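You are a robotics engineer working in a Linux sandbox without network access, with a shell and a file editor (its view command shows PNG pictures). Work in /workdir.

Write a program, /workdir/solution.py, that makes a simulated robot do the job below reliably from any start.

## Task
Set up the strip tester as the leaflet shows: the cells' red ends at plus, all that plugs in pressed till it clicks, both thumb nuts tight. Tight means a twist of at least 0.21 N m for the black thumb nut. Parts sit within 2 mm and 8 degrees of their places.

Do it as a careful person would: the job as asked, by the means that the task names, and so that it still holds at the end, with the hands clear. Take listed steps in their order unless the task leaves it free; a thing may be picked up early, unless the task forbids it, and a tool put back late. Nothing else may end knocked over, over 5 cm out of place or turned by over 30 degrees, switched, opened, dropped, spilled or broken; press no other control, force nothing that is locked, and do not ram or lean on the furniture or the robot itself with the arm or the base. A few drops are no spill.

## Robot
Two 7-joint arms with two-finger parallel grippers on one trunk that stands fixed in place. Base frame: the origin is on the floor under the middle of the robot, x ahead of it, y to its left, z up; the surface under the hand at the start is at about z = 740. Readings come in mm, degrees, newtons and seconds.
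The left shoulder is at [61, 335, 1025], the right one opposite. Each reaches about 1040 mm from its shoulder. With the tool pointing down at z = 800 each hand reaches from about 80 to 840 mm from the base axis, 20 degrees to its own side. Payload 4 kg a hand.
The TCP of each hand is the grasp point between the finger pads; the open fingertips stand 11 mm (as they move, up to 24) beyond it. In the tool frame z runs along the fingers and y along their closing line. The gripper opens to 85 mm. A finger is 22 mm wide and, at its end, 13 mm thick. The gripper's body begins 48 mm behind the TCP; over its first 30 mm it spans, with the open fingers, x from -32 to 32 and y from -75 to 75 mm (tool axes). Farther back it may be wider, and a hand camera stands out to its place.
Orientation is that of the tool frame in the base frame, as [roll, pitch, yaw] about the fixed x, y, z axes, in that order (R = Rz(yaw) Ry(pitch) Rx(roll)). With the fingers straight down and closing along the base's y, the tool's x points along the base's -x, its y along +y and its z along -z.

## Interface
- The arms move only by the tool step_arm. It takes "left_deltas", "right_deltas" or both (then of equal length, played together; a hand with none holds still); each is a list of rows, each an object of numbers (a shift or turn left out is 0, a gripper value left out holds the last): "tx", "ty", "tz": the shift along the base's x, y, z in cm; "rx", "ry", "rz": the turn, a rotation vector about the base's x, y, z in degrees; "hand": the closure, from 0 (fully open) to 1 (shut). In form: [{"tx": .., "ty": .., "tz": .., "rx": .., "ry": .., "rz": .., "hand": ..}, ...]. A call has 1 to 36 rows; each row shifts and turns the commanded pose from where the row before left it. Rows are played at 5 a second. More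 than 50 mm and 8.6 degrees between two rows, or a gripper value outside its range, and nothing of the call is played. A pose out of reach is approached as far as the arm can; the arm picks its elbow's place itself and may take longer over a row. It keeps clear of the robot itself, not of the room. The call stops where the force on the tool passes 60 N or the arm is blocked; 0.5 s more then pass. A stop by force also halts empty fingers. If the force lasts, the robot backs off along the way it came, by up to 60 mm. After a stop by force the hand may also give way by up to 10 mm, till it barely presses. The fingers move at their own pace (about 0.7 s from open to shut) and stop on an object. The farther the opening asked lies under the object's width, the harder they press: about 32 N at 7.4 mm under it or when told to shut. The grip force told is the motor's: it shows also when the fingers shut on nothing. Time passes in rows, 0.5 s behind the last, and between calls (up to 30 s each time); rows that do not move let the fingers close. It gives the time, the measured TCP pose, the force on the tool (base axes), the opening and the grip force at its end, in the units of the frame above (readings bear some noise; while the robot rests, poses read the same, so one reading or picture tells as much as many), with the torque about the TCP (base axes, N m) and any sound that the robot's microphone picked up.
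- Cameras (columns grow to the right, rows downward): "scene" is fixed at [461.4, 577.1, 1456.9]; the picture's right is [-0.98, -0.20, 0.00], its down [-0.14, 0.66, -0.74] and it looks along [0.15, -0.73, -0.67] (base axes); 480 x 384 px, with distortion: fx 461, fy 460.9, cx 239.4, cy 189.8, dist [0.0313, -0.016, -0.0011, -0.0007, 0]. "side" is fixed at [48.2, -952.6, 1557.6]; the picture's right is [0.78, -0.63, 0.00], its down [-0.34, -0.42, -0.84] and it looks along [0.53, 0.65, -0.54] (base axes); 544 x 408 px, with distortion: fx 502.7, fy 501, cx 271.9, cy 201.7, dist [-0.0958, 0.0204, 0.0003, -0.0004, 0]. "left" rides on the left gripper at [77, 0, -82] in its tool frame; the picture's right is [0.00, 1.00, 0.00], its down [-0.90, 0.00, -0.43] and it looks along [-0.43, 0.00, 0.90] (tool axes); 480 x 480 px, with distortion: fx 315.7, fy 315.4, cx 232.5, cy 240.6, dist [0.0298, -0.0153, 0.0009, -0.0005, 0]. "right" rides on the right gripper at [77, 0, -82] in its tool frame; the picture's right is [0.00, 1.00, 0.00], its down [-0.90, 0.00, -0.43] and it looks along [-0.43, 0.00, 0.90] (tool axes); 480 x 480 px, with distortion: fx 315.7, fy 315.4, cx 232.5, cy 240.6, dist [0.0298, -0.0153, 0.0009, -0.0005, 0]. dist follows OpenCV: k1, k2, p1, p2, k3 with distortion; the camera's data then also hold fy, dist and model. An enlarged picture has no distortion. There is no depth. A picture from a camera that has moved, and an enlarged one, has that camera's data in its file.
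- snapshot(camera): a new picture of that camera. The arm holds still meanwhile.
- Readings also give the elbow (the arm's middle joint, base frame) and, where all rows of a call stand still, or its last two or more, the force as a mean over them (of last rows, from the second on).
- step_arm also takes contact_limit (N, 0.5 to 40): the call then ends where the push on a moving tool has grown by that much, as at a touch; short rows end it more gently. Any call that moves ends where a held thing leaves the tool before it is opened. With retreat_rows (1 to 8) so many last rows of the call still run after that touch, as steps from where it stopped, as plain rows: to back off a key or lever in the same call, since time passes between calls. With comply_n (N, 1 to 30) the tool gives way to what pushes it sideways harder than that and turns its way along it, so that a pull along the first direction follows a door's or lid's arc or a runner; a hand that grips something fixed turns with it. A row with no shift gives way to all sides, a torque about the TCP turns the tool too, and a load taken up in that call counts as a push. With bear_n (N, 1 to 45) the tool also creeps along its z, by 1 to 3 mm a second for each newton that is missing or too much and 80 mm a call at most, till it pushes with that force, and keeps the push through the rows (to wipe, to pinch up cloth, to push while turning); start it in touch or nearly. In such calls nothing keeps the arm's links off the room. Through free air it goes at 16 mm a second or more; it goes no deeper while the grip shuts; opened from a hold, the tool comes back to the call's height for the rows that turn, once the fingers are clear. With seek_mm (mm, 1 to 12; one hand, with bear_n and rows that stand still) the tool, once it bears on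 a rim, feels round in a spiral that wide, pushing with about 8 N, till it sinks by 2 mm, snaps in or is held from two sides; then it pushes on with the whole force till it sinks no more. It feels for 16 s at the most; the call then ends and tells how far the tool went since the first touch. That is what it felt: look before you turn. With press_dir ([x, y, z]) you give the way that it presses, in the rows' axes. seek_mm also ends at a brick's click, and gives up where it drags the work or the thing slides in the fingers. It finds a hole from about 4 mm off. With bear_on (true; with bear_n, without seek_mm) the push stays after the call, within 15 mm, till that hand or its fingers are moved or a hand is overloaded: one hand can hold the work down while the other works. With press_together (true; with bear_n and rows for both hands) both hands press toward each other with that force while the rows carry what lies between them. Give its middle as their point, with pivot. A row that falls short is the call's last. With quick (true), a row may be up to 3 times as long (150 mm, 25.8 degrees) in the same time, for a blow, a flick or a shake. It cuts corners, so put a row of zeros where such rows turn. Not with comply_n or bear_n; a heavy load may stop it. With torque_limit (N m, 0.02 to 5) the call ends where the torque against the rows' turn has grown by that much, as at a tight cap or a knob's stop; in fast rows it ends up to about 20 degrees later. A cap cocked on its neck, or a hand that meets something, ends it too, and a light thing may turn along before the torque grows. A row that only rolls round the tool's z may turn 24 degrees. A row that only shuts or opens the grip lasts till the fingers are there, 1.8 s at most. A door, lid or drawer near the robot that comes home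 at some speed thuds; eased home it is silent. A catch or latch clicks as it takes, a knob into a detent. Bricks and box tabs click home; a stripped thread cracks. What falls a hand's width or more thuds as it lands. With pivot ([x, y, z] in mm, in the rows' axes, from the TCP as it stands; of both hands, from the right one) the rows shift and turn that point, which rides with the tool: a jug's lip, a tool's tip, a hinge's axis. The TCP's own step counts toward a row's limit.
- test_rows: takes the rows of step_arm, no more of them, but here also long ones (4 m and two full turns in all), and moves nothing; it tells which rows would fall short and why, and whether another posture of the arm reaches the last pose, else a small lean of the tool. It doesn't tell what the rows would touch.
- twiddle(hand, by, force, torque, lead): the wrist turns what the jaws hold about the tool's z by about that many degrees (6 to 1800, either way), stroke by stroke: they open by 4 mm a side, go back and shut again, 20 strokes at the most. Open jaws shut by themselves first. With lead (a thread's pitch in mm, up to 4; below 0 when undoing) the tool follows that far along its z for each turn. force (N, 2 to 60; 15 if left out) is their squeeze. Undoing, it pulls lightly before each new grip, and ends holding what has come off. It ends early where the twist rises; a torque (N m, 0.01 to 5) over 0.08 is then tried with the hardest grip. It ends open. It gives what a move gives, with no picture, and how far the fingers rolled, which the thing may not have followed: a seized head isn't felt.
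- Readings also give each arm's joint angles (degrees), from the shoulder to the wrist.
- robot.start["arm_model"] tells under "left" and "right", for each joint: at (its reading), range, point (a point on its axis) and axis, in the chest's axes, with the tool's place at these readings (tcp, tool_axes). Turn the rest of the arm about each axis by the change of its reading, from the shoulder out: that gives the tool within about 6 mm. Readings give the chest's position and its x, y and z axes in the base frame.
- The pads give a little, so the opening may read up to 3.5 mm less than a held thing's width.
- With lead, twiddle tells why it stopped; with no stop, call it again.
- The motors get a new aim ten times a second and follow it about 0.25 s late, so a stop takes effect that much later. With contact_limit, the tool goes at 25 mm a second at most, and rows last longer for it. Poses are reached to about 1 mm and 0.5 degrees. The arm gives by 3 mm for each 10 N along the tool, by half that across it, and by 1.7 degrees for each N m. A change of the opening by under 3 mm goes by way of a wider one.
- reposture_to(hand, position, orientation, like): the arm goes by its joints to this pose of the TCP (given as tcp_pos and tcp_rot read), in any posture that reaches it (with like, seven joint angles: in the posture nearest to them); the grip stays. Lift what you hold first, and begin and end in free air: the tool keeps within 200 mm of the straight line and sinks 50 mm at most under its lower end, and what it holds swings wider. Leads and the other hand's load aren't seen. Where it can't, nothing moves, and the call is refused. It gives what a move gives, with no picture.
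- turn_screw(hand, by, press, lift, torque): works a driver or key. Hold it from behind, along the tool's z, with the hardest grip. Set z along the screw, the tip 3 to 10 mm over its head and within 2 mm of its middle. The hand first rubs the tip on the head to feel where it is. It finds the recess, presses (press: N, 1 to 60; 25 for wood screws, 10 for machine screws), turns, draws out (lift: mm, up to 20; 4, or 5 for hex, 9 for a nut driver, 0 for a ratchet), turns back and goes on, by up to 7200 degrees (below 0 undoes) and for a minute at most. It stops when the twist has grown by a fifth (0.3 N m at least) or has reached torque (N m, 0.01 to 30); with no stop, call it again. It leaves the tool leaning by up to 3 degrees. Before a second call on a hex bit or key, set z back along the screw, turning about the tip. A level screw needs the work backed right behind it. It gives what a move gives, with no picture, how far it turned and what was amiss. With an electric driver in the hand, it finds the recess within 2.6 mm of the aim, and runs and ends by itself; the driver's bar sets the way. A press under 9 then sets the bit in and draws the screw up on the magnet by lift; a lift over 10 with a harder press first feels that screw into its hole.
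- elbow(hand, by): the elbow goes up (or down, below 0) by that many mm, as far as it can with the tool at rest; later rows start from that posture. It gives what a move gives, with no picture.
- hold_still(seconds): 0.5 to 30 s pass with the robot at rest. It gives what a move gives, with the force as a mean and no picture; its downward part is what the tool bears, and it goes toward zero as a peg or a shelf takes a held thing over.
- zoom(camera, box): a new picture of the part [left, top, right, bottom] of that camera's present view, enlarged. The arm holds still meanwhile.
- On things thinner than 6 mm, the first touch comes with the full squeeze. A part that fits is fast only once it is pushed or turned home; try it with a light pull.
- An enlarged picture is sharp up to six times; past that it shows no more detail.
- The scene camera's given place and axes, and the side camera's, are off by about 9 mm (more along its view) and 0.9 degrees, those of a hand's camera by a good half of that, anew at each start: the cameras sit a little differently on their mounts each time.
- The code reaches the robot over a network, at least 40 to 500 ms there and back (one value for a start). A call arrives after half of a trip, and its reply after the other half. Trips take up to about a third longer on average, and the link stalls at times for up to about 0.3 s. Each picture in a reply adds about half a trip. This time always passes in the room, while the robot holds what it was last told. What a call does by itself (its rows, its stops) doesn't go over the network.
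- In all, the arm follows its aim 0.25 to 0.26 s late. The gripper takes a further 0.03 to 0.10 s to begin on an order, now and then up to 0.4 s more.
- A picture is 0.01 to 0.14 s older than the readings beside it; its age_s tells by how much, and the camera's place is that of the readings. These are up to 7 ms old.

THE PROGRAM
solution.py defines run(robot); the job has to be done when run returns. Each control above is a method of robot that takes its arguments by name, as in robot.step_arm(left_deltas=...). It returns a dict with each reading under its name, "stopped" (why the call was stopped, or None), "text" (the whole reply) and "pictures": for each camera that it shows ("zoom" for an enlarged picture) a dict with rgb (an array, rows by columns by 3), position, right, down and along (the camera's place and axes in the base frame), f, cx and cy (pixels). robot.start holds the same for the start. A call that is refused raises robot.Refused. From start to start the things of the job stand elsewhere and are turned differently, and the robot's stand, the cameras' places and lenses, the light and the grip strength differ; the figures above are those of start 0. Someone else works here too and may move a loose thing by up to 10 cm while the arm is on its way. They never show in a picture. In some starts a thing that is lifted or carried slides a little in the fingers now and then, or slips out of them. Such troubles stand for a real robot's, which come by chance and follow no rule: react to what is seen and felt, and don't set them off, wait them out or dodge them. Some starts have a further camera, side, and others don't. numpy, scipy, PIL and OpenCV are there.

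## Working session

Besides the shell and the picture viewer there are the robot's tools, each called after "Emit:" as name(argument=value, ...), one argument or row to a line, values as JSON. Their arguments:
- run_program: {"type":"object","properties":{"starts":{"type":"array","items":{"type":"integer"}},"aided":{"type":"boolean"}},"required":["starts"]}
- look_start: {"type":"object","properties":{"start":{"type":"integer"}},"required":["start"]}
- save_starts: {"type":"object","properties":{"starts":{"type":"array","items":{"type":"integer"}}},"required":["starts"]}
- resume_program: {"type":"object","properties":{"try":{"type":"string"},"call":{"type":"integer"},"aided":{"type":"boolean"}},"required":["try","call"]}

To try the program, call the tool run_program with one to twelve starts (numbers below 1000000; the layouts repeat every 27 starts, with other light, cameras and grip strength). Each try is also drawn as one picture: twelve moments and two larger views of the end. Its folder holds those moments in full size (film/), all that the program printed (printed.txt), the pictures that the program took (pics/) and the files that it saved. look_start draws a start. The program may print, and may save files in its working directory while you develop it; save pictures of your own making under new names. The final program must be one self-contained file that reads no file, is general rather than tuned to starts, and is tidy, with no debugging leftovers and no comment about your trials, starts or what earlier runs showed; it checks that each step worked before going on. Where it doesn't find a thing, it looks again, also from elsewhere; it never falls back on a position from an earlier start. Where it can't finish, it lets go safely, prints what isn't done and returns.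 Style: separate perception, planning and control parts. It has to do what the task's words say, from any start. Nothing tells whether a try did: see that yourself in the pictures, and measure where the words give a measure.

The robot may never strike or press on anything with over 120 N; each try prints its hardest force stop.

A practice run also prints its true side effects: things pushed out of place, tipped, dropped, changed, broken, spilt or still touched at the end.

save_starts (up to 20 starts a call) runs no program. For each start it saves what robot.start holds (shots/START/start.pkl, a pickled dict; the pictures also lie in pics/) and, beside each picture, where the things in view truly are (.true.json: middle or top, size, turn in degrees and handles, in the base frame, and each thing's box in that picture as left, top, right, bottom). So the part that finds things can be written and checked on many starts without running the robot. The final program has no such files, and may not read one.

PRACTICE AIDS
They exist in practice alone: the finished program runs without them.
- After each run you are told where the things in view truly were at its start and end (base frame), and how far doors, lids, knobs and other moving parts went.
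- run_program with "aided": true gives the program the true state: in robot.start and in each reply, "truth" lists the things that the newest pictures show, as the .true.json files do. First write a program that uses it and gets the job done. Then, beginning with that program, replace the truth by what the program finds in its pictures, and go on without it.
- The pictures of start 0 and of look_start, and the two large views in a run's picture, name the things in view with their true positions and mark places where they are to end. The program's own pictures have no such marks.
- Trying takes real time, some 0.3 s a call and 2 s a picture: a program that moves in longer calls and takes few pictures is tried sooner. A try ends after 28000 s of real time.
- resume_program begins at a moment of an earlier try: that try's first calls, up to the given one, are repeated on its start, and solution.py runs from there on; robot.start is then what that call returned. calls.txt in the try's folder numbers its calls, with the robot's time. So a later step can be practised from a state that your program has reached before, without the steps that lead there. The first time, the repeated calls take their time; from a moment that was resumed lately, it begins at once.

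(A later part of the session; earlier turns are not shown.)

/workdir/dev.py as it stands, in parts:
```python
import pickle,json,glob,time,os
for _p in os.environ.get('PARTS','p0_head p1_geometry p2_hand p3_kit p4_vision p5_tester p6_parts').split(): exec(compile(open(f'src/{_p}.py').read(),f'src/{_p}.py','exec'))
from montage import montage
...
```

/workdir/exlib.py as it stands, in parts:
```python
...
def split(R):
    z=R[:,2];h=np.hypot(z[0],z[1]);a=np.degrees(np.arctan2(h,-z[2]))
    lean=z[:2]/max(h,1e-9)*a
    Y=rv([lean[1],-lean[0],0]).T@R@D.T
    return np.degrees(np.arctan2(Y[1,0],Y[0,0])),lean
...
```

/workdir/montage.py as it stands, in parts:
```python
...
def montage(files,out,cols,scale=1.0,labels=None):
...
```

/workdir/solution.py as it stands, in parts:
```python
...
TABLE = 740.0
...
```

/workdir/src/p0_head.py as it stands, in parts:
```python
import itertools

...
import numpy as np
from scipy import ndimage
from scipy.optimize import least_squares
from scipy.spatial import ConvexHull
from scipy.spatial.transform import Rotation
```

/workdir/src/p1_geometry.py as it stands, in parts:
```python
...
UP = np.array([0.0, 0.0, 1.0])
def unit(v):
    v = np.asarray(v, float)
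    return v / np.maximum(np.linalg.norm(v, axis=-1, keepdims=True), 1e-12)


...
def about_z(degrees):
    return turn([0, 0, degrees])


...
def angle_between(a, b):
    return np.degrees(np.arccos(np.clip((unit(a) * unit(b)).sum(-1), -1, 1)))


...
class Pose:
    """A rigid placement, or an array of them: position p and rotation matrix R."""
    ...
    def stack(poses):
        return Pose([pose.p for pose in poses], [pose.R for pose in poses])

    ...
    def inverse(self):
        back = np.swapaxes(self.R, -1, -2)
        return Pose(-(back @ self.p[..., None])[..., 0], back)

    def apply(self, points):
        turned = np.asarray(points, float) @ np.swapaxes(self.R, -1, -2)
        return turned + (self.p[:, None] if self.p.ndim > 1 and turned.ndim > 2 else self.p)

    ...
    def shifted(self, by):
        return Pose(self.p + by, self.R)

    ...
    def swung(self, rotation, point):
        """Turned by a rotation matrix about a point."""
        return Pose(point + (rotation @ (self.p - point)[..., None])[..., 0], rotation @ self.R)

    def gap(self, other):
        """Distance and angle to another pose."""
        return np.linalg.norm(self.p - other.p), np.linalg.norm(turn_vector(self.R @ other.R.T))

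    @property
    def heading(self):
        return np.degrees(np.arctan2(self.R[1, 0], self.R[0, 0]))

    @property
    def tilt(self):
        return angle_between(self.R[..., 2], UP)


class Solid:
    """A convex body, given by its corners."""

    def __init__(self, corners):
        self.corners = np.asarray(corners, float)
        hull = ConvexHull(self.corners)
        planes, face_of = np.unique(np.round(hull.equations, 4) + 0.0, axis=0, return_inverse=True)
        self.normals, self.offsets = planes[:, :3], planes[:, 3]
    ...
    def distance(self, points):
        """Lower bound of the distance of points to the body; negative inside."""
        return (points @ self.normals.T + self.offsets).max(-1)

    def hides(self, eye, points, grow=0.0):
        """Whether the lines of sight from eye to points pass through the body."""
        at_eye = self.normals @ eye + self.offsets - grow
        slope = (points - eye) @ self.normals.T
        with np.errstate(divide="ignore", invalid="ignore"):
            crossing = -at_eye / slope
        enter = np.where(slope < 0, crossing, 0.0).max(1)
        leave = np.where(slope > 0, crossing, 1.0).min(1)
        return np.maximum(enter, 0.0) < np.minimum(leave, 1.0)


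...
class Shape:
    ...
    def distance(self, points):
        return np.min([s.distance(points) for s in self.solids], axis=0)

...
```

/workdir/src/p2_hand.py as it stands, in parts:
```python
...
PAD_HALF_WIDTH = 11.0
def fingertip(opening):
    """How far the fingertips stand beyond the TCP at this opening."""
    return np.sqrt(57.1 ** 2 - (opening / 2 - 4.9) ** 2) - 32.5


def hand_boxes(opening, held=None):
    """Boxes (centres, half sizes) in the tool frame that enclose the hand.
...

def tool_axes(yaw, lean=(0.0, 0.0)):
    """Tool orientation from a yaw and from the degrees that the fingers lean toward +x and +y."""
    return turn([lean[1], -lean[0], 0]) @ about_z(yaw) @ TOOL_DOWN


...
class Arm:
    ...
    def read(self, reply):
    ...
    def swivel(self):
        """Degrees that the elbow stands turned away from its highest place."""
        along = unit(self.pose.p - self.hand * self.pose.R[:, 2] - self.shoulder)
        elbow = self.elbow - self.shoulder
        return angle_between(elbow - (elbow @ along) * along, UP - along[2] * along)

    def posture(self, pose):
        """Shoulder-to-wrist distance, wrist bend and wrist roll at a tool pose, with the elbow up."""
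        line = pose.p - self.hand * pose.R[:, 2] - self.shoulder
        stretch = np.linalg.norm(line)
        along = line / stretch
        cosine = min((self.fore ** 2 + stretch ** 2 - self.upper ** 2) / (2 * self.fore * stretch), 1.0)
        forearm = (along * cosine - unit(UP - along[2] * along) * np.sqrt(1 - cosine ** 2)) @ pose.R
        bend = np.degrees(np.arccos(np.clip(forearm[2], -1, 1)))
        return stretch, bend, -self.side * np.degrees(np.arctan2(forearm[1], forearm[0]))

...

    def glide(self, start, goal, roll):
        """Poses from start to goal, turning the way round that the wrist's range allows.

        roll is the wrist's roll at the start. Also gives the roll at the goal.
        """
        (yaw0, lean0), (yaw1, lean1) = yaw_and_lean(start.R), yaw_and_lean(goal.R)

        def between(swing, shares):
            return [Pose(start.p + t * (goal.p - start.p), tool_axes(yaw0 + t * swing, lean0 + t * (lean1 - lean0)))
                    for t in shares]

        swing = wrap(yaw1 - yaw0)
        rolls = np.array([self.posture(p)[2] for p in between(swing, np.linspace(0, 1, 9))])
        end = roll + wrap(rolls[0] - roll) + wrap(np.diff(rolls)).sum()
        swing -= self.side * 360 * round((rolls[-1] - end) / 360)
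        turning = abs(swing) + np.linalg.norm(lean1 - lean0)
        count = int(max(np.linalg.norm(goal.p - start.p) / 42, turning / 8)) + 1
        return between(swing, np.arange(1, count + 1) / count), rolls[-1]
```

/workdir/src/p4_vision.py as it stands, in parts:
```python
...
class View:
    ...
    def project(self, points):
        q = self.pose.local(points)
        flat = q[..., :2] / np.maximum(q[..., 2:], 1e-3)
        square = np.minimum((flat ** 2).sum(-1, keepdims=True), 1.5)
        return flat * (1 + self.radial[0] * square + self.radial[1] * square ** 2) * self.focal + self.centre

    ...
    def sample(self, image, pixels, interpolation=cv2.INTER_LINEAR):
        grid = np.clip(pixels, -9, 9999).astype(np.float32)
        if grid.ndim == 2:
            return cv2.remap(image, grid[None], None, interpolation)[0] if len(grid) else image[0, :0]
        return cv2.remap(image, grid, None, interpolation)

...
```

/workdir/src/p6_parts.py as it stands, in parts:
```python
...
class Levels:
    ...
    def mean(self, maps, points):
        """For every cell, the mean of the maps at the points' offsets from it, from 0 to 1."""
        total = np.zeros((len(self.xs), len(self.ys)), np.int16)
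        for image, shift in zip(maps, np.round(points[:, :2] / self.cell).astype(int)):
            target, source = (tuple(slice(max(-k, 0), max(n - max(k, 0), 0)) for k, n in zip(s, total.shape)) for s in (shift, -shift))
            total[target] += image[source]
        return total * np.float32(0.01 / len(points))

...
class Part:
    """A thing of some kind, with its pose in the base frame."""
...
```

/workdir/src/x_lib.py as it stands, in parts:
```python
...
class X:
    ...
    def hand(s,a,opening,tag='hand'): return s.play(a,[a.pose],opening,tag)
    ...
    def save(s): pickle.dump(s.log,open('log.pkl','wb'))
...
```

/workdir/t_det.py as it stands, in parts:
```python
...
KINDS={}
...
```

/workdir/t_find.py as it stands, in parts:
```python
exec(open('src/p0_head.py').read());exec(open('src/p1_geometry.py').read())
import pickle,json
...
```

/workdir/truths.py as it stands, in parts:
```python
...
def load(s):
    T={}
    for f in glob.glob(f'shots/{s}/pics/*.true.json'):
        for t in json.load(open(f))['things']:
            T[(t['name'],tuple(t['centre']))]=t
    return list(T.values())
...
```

View /workdir/v/a.png

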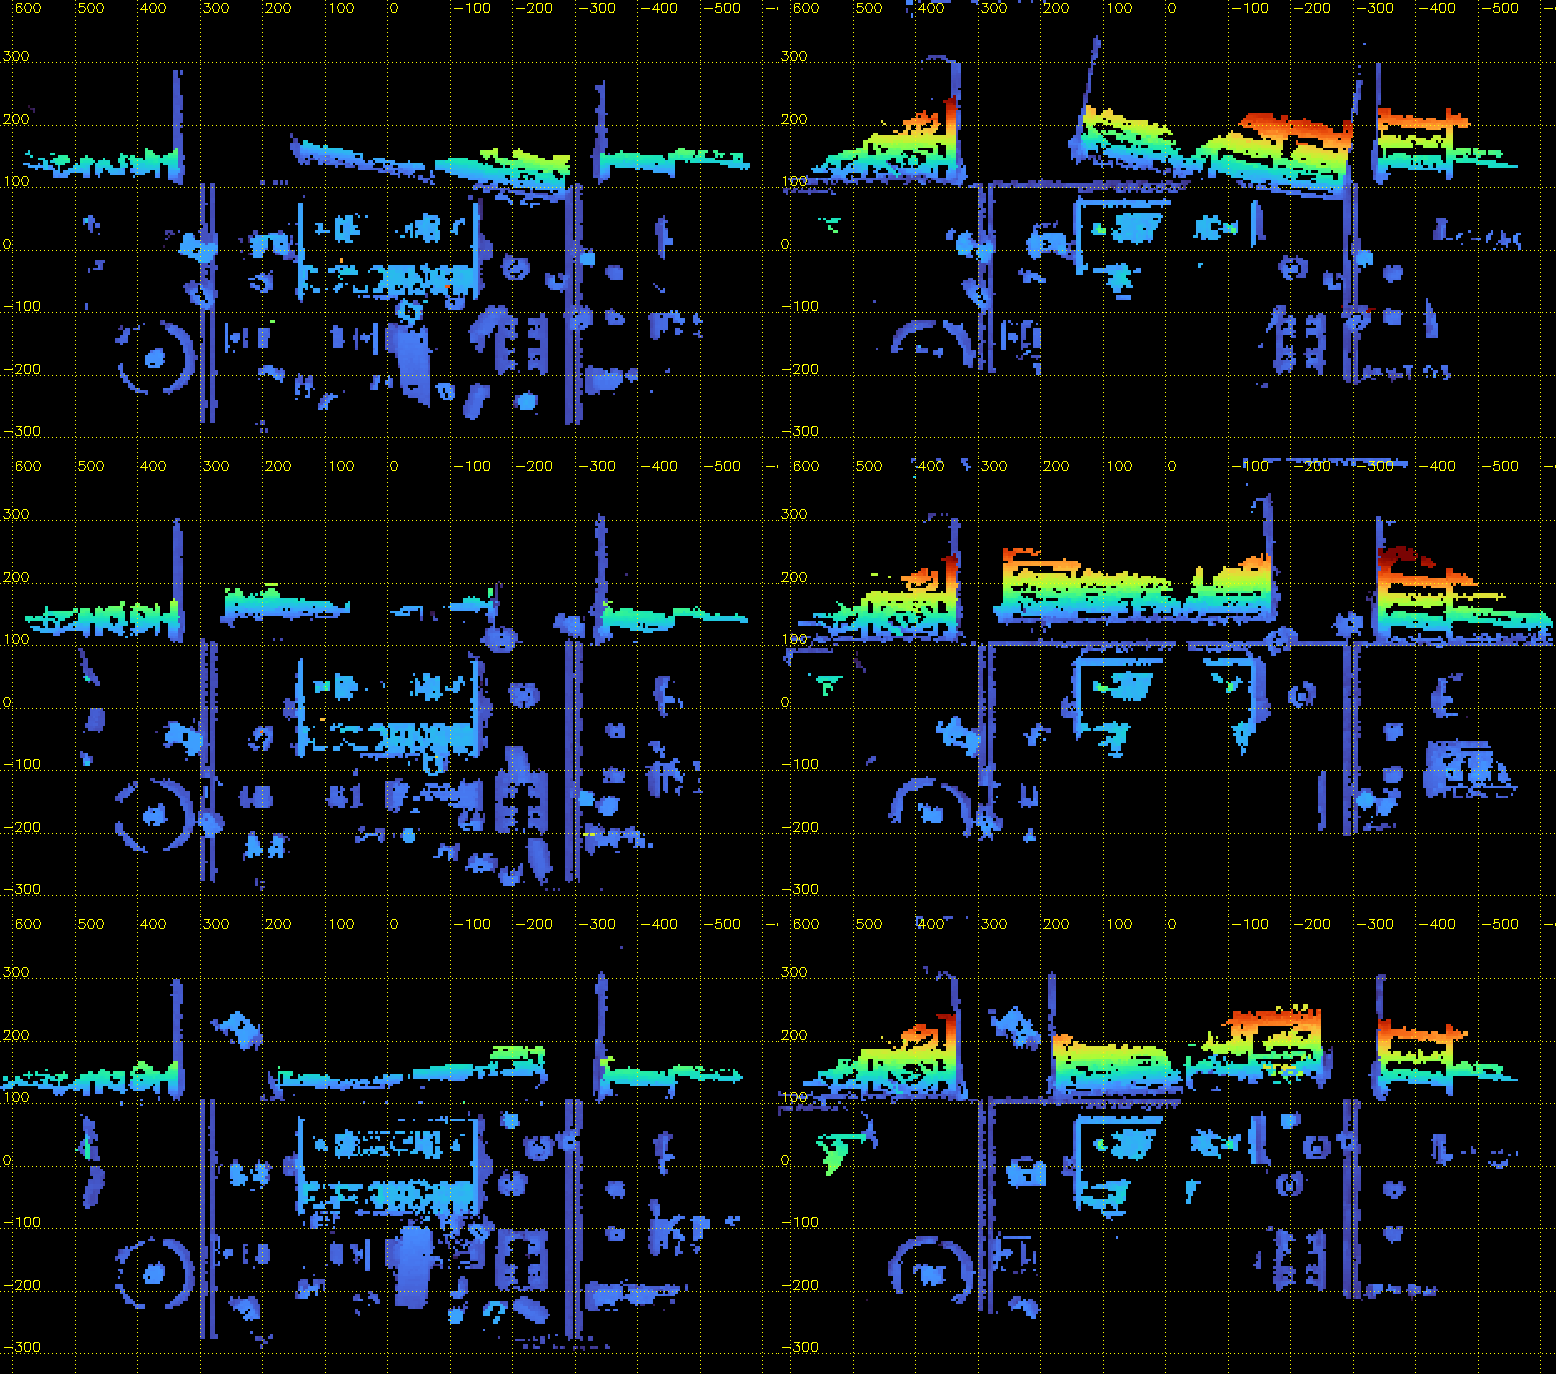

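```bash
cd /workdir && git mv 2>/dev/null; mv src/p7_rig.py src/p9_rig.py; python3 - <<'E'
s=open('src/p2_hand.py').read()
a=s.index('    def posture(self, pose):');b=s.index('    def glide(self')
s=s[:a]+'''    def wrist(self, pose):
        """The wrist's place, seen from the shoulder."""
        return pose.p - self.hand * pose.R[..., 2] - self.shoulder

    def posture(self, pose):
        """Shoulder-to-wrist distance, wrist bend and wrist roll at tool poses, with the elbow up."""
        line = self.wrist(pose)
        stretch = np.linalg.norm(line, axis=-1, keepdims=True)
        along = line / stretch
        cosine = np.clip((self.fore ** 2 + stretch ** 2 - self.upper ** 2) / (2 * self.fore * stretch), -1, 1)
        forearm = along * cosine - unit(UP - along[..., 2:] * along) * np.sqrt(1 - cosine ** 2)
        x, y, z = np.einsum("...i,...ij->j...", forearm, pose.R)
        return stretch[..., 0], np.degrees(np.arccos(np.clip(z, -1, 1))), -self.side * np.degrees(np.arctan2(y, x))

    def strain(self, pose):
        """How awkward tool poses are for this arm: 0 is easy, infinity is out of reach."""
        stretch, bend, roll = self.posture(pose)
        across = -self.side * (self.wrist(pose) + self.shoulder)[..., 1]
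        possible = ((self.SHORTEST < stretch) & (stretch < self.LONGEST) & (14 < bend) & (bend < 110)
                    & (np.abs(roll) < 165) & (across < 260))
        excess = [(stretch - 700) / 22, (340 - stretch) / 50, (30 - bend) / 10, (bend - 100) / 10,
                  (np.abs(roll) - 125) / 30, (across - 80) / 100]
        return np.where(possible, np.sum(np.maximum(excess, 0) ** 2, axis=0), np.inf)

    def eased(self, pose, pivot):
        """Tool poses, tipped about a point as far as is needed to bring them within reach, and by how much."""
        tipped = 0.0
        for _ in range(2):
            line = pose.p - self.shoulder
            far = np.linalg.norm(line, axis=-1)
            cosine = (far ** 2 + self.hand ** 2 - (self.LONGEST - 3) ** 2) / (2 * far * self.hand)
            angle = np.maximum(angle_between(pose.R[..., 2], line) - np.degrees(np.arccos(np.clip(cosine, -1, 1))), 0)
            axis = unit(np.cross(pose.R[..., 2], line))
            pose = pose.swung(Rotation.from_rotvec(axis * angle[..., None], degrees=True).as_matrix(), pivot)
            tipped = tipped + angle
        return pose, tipped

    def drawn_in(self, pose):
        """The pose, moved level toward the shoulder as far as is needed to reach it."""
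        line = self.wrist(pose)
        room = np.sqrt(max((self.LONGEST + 2) ** 2 - line[2] ** 2, 0.0))
        return pose.shifted(-unit(line * [1, 1, 0]) * max(np.linalg.norm(line[:2]) - room, 0.0))

'''+s[b:]
s=s.replace("        rolls = np.array([self.posture(p)[2] for p in between(swing, np.linspace(0, 1, 9))])\n","        rolls = self.posture(Pose.stack(between(swing, np.linspace(0, 1, 9))))[2]\n")
s=s.replace("        along = unit(self.pose.p - self.hand * self.pose.R[:, 2] - self.shoulder)\n","        along = unit(self.wrist(self.pose))\n")
s=s.replace('''def tool_axes(''','''@functools.lru_cache(maxsize=None)
def hand_points(opening, held=None):
    """Points on the hand's surface in the tool frame, and how much room each needs round it to cover the gaps."""
    centres, halves = hand_boxes(opening, held)
    points, pads = [], []
    for centre, half in zip(centres, halves):
        spacing = 3.7 if centre[2] + half[2] > 0 else 12.0 if centre[2] > -110 else 20.0
        grid = np.array(list(itertools.product(*[np.linspace(-1, 1, int(2 * h / spacing) + 2) for h in half])))
        skin = centre + half * grid[np.abs(grid).max(1) == 1]
        skin = skin[~(np.abs(skin[:, None] - centres) < halves - 0.1).all(2).any(1)]
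        points.append(skin)
        pads.append(np.full(len(skin), 0.0 if spacing < 4 else spacing / 2))
    return np.vstack(points), np.concatenate(pads)


def tool_axes(''')
open('src/p2_hand.py','w').write(s)
s=open('src/p0_head.py').read()
s=s.replace('import itertools','import functools\nimport itertools')
open('src/p0_head.py','w').write(s)
s=open('src/p1_geometry.py').read()
s=s.replace('''    def hides(self, eye, points, grow=0.0):
        """Whether the lines''','''    def top(self, pose, x, y):
        """Height of the body's upper surface over the places x, y, when it has this pose; 0 beside it."""
        normals = self.normals @ pose.R.T
        room = pose.p @ normals.T - self.offsets - x[..., None] * normals[:, 0] - y[..., None] * normals[:, 1]
        rising = normals[:, 2] > 0
        heights = (room + 0.4 * np.hypot(*normals[:, :2].T)) / np.where(rising, normals[:, 2] + 1e-9, normals[:, 2] - 1e-9)
        top = heights[..., rising].min(-1)
        return np.where(top >= heights[..., ~rising].max(-1), top, 0.0)

    def hides(self, eye, points, grow=0.0):
        """Whether the lines''')
open('src/p1_geometry.py','w').write(s)
E
cat > src/p7_bench.py <<'E'
def stereo_points(a, b, nearest=110.0, focal=260.0, size=520):
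    """Points in space that two views, taken side by side, both show."""
    base = b.pose.p - a.pose.p
    down = unit(np.cross(a.pose.R[:, 2] + b.pose.R[:, 2], base))
    axes = np.c_[unit(base), down, np.cross(unit(base), down)]
    span = 16 * int(focal * np.linalg.norm(base) / nearest / 16 + 1)
    u, v = np.meshgrid(np.arange(size + span, dtype=np.float32), np.arange(size, dtype=np.float32))
    rays = np.dstack([(u - size / 2 - span) / focal, (v - size / 2) / focal, np.ones_like(u)]) @ axes.T
    images, masks, greys = [], [], []
    for view in (a, b):
        pixels = view.project(view.pose.p + rays)
        images.append(view.sample(view.rgb, pixels))
        masks.append(cv2.erode(view.sample(view.clear, pixels, cv2.INTER_NEAREST), np.ones((7, 7))))
        greys.append(cv2.GaussianBlur(images[-1].mean(2, dtype=np.float32), (0, 0), 0.8))
    matcher = cv2.StereoSGBM_create(0, span, 3, 216, 864, 1, 31, 12, 60, 2, cv2.STEREO_SGBM_MODE_HH4)
    shift = matcher.compute(*images).astype(np.float32) / 16
    one, other = greys[0], cv2.remap(greys[1], u - shift, v, cv2.INTER_LINEAR)

    def covariance(p, q):
        return cv2.blur(p * q, (9, 7)) - cv2.blur(p, (9, 7)) * cv2.blur(q, (9, 7))

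    alike = covariance(one, other) / np.sqrt((covariance(one, one) + 4) * (covariance(other, other) + 4))
    shared = masks[0] & cv2.remap(masks[1], u - shift, v, cv2.INTER_NEAREST)
    sure = (shift > 5) & (shared > 0) & (alike > 0.85) & (np.abs(cv2.Sobel(one, -1, 1, 0)) > 24)
    return a.pose.p + rays[sure] * focal * np.linalg.norm(base) / shift[sure, None]


class Bench:
    """What is known to be on the table: the tester, fixtures, loose and fitted parts, and other clutter."""

    LOW, SIZE = np.array([-340, -620]), (760, 1240)

    def __init__(self, tester):
        self.tester = Part(TESTER, tester)
        self.fixtures, self.loose, self.fitted = [], [], []
        self.corner = np.round(tester.p[:2]).astype(int) + self.LOW
        self.clutter = np.zeros(self.SIZE, np.float32)
        self.extent = self.tester.corners[:, :2]

    @property
    def fixed(self):
        return [self.tester, *self.fixtures, *self.fitted]

    def cells(self, points):
        index = np.rint(points[..., :2] - self.corner).astype(np.int32)
        return np.clip(index[..., 0], 0, self.SIZE[0] - 1), np.clip(index[..., 1], 0, self.SIZE[1] - 1)

    def heights(self, things):
        """Map of the things' tops, one cell to a square millimetre."""
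        heights = np.zeros(self.SIZE, np.float32)
        for thing in things:
            points = thing.tops
            np.maximum.at(heights, self.cells(points), points[:, 2])
        return heights

    def map_clutter(self, points):
        """Enter as obstacles the points that stand on the table in clusters and belong to no known thing."""
        points = points[(points[:, 2] > TABLE + 8) & (np.abs(points[:, :2] - self.corner - np.array(self.SIZE) / 2)
                                                       < np.array(self.SIZE) / 2).all(1)]
        points = points[cKDTree(points).query(points, 14)[0][:, -1] < 6]
        known = grown(self.heights(self.fixed + self.loose), 12)
        points = points[known[self.cells(points)] == 0]
        np.maximum.at(self.clutter, self.cells(points), points[:, 2])
        self.clutter = grown(self.clutter, 3)
        # What stands tall behind the tester is taken to go on rising where the cameras lose sight of it.
        back = self.clutter[self.cells(self.tester.corners)[0].max():]
        rise = 2.0 * np.arange(len(back))[:, None]
        ramp = np.maximum.accumulate(np.where(back > TABLE + 50, back - rise, -np.inf)) + rise
        np.maximum(back, np.minimum(ramp - 15, TABLE + 320), out=back)

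    def add_loose(self, parts):
        """Enter parts that were found, and take them out of the clutter."""
        self.loose += parts
        self.clutter[(grown(self.heights(parts), 12) > 0) & (self.clutter < TABLE + 50)] = 0
        self.extent = np.vstack([self.extent, *[part.centre[:2] for part in parts]])


def grown(heights, radius, start=0):
    """A height map with everything on it widened by a radius; start is the radius that it has been widened by."""
    for step in range(start, radius):
        heights = cv2.dilate(heights, cv2.getStructuringElement(cv2.MORPH_RECT if step % 5 in (0, 3) else cv2.MORPH_CROSS, (3, 3)))
    return heights
E
cat > src/p8_plan.py <<'E'
# ======================================================================================
# Planning: grasps, routes and viewpoints
# ======================================================================================

BLOCKED = 60.0
STEEPEST_LEAN = 52.0


class Relief:
    """The heights of everything on the bench, for telling how much room the hand has."""

    RADII = np.array([0, 1, 2, 3, 5, 7, 10, 14, 20, 30])

    def __init__(self, bench, without=None):
        self.bench = bench
        things = [thing for thing in bench.fixed + bench.loose if thing is not without]
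        heights = np.maximum(bench.heights(things), bench.clutter)
        fragile = grown(bench.heights([thing for thing in bench.fitted if thing.kind.clicks and thing is not without]), 1)
        self.layers = [np.maximum(heights, fragile) + 0.3]
        for inner, outer in zip(self.RADII[:-2], self.RADII[1:-1]):
            self.layers.append(grown(self.layers[-1], outer, inner) + np.float32(0.7 * (outer - inner)))

    def crowding(self, tools, points, pads):
        """The cost of each tool pose for how near it brings the hand to the table and to things."""
        costs = []
        for first in range(0, len(tools.p), 400):
            world = tools[first:first + 400].apply(points[None])
            height, cells = world[..., 2], self.bench.cells(world)
            pose, point = np.nonzero(height < self.layers[-1][cells])
            near = cells[0][pose, point], cells[1][pose, point]
            room = self.RADII[sum(height[pose, point] >= layer[near] for layer in self.layers)] - pads[point]
            each = np.interp(room, [0, 1, 2, 3, 5, 7, 10, 14], [BLOCKED, 6, 3, 1.6, 0.7, 0.35, 0.15, 0])
            cost = 0.004 * np.bincount(pose, each, len(world))
            worst = np.zeros(len(world))
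            np.maximum.at(worst, pose, each)
            over_table = (height - pads).min(1) - TABLE
            costs.append(cost + worst + np.interp(over_table, [0.5, 0.9, 1.5, 2.5, 4], [9 * BLOCKED, 4, 1.2, 0.4, 0]))
        return np.concatenate(costs)

    def shortfall(self, tools, points):
        """How far each tool pose must rise for the points that ride with it to pass well over everything."""
        world = tools.apply(points[None])
        return (np.maximum(self.layers[-1][self.bench.cells(world)], TABLE + 14) - world[..., 2]).max(1)


class Grasps:
    """Ways to hold a part: tool poses in the part's frame, with the widths held and costs for a poor hold."""

    def __init__(self, poses, widths, costs):
        self.poses, self.widths, self.costs = poses, np.asarray(widths, float), np.asarray(costs, float)

    def __getitem__(self, index):
        return Grasps(self.poses[index], self.widths[index], self.costs[index])


def pinch_grasps(kind, pinch):
    """The grasps on one pair of faces, without those that the part's symmetry repeats."""
    middle, half = (pinch.low + pinch.high) / 2, (pinch.high - pinch.low) / 2
    closing, along = np.eye(3)[pinch.axis], np.eye(3)[1 - pinch.axis]
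    width, length, height = 2 * half @ closing, half @ along, half[2]
    face = np.array([middle + u * along + v * UP for u in np.linspace(-length, length, int(1.5 * length) + 1)
                     for v in np.linspace(-height, height, int(1.5 * height) + 1)])
    turned, poses = [], []
    for angle, sign in itertools.product(np.radians(np.arange(0, 360, 10)), (1, -1)):
        inward = np.sin(angle) * along - np.cos(angle) * UP
        R = np.c_[np.cross(sign * closing, inward), sign * closing, inward]
        if any(np.abs(alike - R).max((1, 2)).min() < 1e-3 for alike in turned):
            continue
        turned.append(kind.turns.R @ R)
        depth = height * abs(np.cos(angle)) + min(length, PAD_HALF_WIDTH + 2) * abs(np.sin(angle))
        poses += [Pose(middle + slide * along + (tip - fingertip(width)) * inward, R)
                  for slide in pinch.slides for tip in np.linspace(-0.5 * depth, depth + 6, 11)]
    poses = Pose.stack(poses)
    on_pad = poses.inverse().apply(face[None])
    short = fingertip(width) - on_pad[..., 2]
    touch = np.clip(np.minimum(np.minimum(short, 34 - short), PAD_HALF_WIDTH - np.abs(on_pad[..., 0])) / 3, 0, 1) + 1e-9
    centre = touch @ face / touch.sum(1, keepdims=True)
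    hold = touch.sum(1) / touch.sum(1).max()
    lopsided = np.abs((centre - kind.shape.centre) @ along) / (5 + 0.45 * length)
    points, pads = hand_points(round(width + 2))
    near = np.flatnonzero(points[:, 2] > -95)[::3]
    usable = hold > 0.15
    room = kind.shape.distance(poses[usable].apply(points[None, near])) - 0.5 * pads[near]
    usable[usable] = room.min(1) > 0
    return Grasps(poses, np.full(len(hold), width), 4 * (1 - hold) ** 3 + lopsided ** 2)[usable]


@functools.lru_cache(maxsize=None)
def grasps_of(kind):
    sets = [pinch_grasps(kind, pinch) for pinch in kind.pinches]
    poses = Pose(np.vstack([grasps.poses.p for grasps in sets]), np.vstack([grasps.poses.R for grasps in sets]))
    return Grasps(poses, np.concatenate([grasps.widths for grasps in sets]), np.concatenate([grasps.costs for grasps in sets]))


def stances(arm, kind, pose, grasps, relief, fitting=False, rough=False):
    """For each grasp, the cost and tool pose of the arm's best way to hold a part that has this pose.

    fitting is true where the pose is the part's place on the tester. rough checks fewer points of the hand.
    """
    tools = (pose @ kind.turns)[:, None] @ grasps.poses[None]
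    costs = np.full(tools.p.shape[:2], np.inf)
    index = np.nonzero(tools.R[..., 2, 2] < -np.cos(np.radians(STEEPEST_LEAN)))
    if len(index[0]):
        rise, centre = kind.lead + 4 if fitting else 10, pose.apply(kind.shape.centre)
        pivot = np.r_[centre[:2], pose.apply(kind.shape.corners)[:, 2].min()] if fitting else centre
        raised, tipped = arm.eased(tools[index].raised(rise), pivot + rise * UP)
        tool = raised.raised(-rise)
        cost = (arm.strain(raised) + np.where(tipped < (9 if fitting else 12), (tipped / (2 if fitting else 3)) ** 2, np.inf)
                + (angle_between(tool.R[..., 2], -UP) / 45) ** 2 + np.abs(arm.posture(tool)[2] - arm.joints[6]) / 700)
        for stride in (23, 5) if rough else (23, 1):
            crowding = np.zeros(len(cost))
            for width in np.unique(grasps.widths):
                chosen = np.isfinite(cost) & (grasps.widths[index[1]] == width)
                if chosen.any():
                    points, pads = hand_points(round(width + 6), round(width))
                    crowding[chosen] = relief.crowding(tool[chosen], points[::stride], pads[::stride])
            cost[crowding > 2 * BLOCKED] = np.inf
        costs[index], tools.p[index], tools.R[index] = cost + crowding, tool.p, tool.R
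    best = costs.argmin(0), np.arange(costs.shape[1])
    return costs[best], tools[best]


class Move:
    """One carry: the arm, the part, the tool pose and width to take it with, and where it goes."""

    def __init__(self, cost, arm, part, pick, width, goal, fitting):
        self.cost, self.arm, self.part, self.pick, self.width = cost, arm, part, pick, width
        self.goal, self.fitting = goal, fitting


def direct_move(bench, arms, parts, goals, fitting=True, busy=None):
    """The cheapest move that takes one of the parts straight to one of the goals, or None."""
    kind, moves = parts[0].kind, []
    relief = Relief(bench, parts[0] if len(parts) == 1 else None)
    grasps = grasps_of(kind)
    puts = {arm: np.array([stances(arm, kind, goal, grasps, relief, fitting)[0] for goal in goals]) + grasps.costs
            for arm in arms}
    for part in parts:
        relief = Relief(bench, part)
        for arm, put in puts.items():
            useful = np.flatnonzero(put.min(0) < min(put.min() + 12, 3 * BLOCKED))
            if len(useful):
                costs, picks = stances(arm, kind, part.pose, grasps[useful], relief)
                costs = costs + put[:, useful] + 0.6 * (arm is not busy)
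                goal, best = np.unravel_index(costs.argmin(), costs.shape)
                moves.append(Move(costs[goal, best], arm, part, picks[best], grasps.widths[useful[best]], goals[goal], fitting))
    return min((move for move in moves if np.isfinite(move.cost)), key=lambda move: move.cost, default=None)


def free_spots(bench, part, count=3):
    """The roomiest places on the table, among the things on it, for putting a part down."""
    things = [thing for thing in bench.fixed + bench.loose if thing is not part]
    free = np.maximum(bench.heights(things), bench.clutter) == 0
    within = np.zeros(bench.SIZE, np.uint8)
    cv2.fillConvexPoly(within, cv2.convexHull(np.stack(bench.cells(bench.extent)[::-1], 1)), 1)
    room = np.minimum(cv2.distanceTransform(free.astype(np.uint8), cv2.DIST_L2, 3),
                      cv2.distanceTransform(within, cv2.DIST_L2, 3) * 2 + 15 * within)
    places = np.moveaxis(np.indices(bench.SIZE), 0, -1) + bench.corner
    merit = np.minimum(room, 55) - 0.04 * np.linalg.norm(places - bench.tester.pose.apply([-170, 0, 0])[:2], axis=2)
    spots = []
    for _ in range(count):
        spots.append(places[np.unravel_index(merit.argmax(), merit.shape)])
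        merit[np.linalg.norm(places - spots[-1], axis=2) < 110] = -np.inf
    return spots


def rest_poses(bench, part, relief, tumbles):
    """Poses on free parts of the table in which a part could be put down."""
    kind, poses = part.kind, []
    for spot, rest in itertools.product(free_spots(bench, part), [kind.upright] + kind.tumbles * tumbles):
        alike = []
        for heading in range(0, 360, 30):
            pose = Pose([*spot, 0], about_z(heading)) @ rest
            new = not any(np.abs(R - pose.R).max((1, 2)).min() < 1e-3 for R in alike)
            if new and (relief.layers[4][bench.cells(pose.apply(kind.shape.points))] < TABLE).all():
                alike.append(pose.R @ kind.turns.R)
                poses.append(pose)
    return poses


def staged_move(bench, arms, part, goals, busy=None):
    """The first move of the cheapest way to a goal on which the part is put down and taken anew, or None."""
    kind, relief = part.kind, Relief(bench, part)
    grasps = grasps_of(kind)
    grasps = grasps[np.arange(len(grasps.costs)) % 2 == 0]
    upright = (part.pose @ kind.turns).tilt.min() < 45
    rests = rest_poses(bench, part, relief, not upright)
    if not rests:
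        return None

    def holds(pose, **options):
        return np.concatenate([stances(arm, kind, pose, grasps, relief, **options)[0] + grasps.costs / 2 for arm in arms])

    first, last = holds(part.pose), np.min([holds(goal, fitting=True) for goal in goals], axis=0)
    between = np.array([holds(rest, rough=True) for rest in rests])
    onward = (between + last).min(1)
    onward = np.minimum(onward, (between + (between + onward[:, None]).min(0)).min(1) + REGRASP)
    costs = (between + first).min(1) + REGRASP + onward
    for index in np.argsort(costs)[:3]:
        move = direct_move(bench, arms, [part], [rests[index]], False, busy) if np.isfinite(costs[index]) else None
        if move:
            move.cost += REGRASP + onward[index]
            return move
    return None


REGRASP = 5.0


def best_move(bench, arms, parts, goals, busy=None):
    """The next move toward getting one of the parts to one of the goals, or None."""
    moves = [direct_move(bench, arms, parts, goals, True, busy)]
    least = min(min(stances(arm, parts[0].kind, goal, grasps_of(parts[0].kind), Relief(bench), True, True)[0])
                for arm in arms for goal in goals) if moves[0] and moves[0].cost > 12 else 0
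    if moves[0] is None or moves[0].cost > 12 + least:
        moves += [staged_move(bench, arms, part, goals, busy) for part in parts[:2]]
    return min(filter(None, moves), key=lambda move: move.cost, default=None)
E
python3 - <<'E'
s=open('src/p0_head.py').read()
s=s.replace('from scipy.spatial import ConvexHull','from scipy.spatial import ConvexHull, cKDTree').replace('from scipy import ndimage\nfrom scipy.optimize import least_squares\n','')
open('src/p0_head.py','w').write(s)
s=open('src/p6_parts.py').read()
s=s.replace('''    @property
    def placed(self):''','''    @property
    def corners(self):
        return self.pose.apply(self.kind.shape.corners)

    @functools.cached_property
    def tops(self):
        """Points on its upper surface, one over each whole millimetre of x and y."""
        points = []
        for solid in self.kind.shape.solids:
            corners = self.pose.apply(solid.corners)
            x, y = np.meshgrid(*[np.arange(int(c.min()) - 2, c.max() + 2) for c in corners.T[:2]])
            points.append(np.c_[x.ravel(), y.ravel(), solid.top(self.pose, x, y).ravel()])
        return np.vstack(points).astype(np.float32)

    @property
    def placed(self):''')
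open('src/p6_parts.py','w').write(s)
s=open('dev.py').read()
s=s.replace("p5_tester p6_parts'","p5_tester p6_parts p7_bench p8_plan'")
open('dev.py','w').write(s)
E
cat > t_bench.py <<'E'
exec(open('t_det.py').read().split("if __name__")[0])
BY={k.name:k for k in [*KINDS,*HOLDERS]}
def make_bench(k):
    s,T,arms,V=pickle.load(open(f'cal/{k}.pkl','rb'));b=Bench(T)
    P=[Part(BY[n],Pose(p,R)) for n,p,R in pickle.load(open(f'cal/parts{k}.pkl','rb'))]
    b.fixtures=[p for p in P if p.kind in HOLDERS];b.add_loose([p for p in P if p.kind not in HOLDERS])
    if not os.path.exists(f'cal/cloud{k}.npy'):
        S=[v for v in V if v.tag=='survey'];C=[v for v in V if v.tag=='scout']
        np.save(f'cal/cloud{k}.npy',np.vstack([stereo_points(a,c) for a,c in [(S[i],S[i+1]) for i in(0,1,3,4,6,7,9,10)]+list(zip(C[::2],C[1::2]))]))
    b.map_clutter(np.load(f'cal/cloud{k}.npy'));return b,list(arms.values())
def show(b):
    H=Relief(b).layers[0];im=cv2.applyColorMap(np.clip(np.sqrt(np.maximum(H-740,0))*14,0,255).astype('u1'),cv2.COLORMAP_TURBO)*(H>700)[...,None].astype('u1')
    return im[::-1,::-1].copy()
if __name__=='__main__':
    o=[]
    for k in sys.argv[1:]:
        t0=time.time();b,arms=make_bench(k);t1=time.time();o.append(show(b));print(t1-t0,time.time()-t1)
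    montage(o,'v/a.png',2,.62,sys.argv[1:])
E
export OMP_NUM_THREADS=1 OPENBLAS_NUM_THREADS=1; python3 t_bench.py 0 2 4 7 9 11
```

```text
6.5184714794158936 0.0628046989440918
6.330894470214844 0.07811093330383301
5.817320108413696 0.09060311317443848
6.548553466796875 0.0880117416381836
6.222823858261108 0.08385825157165527
5.942243337631226 0.09158968925476074
```

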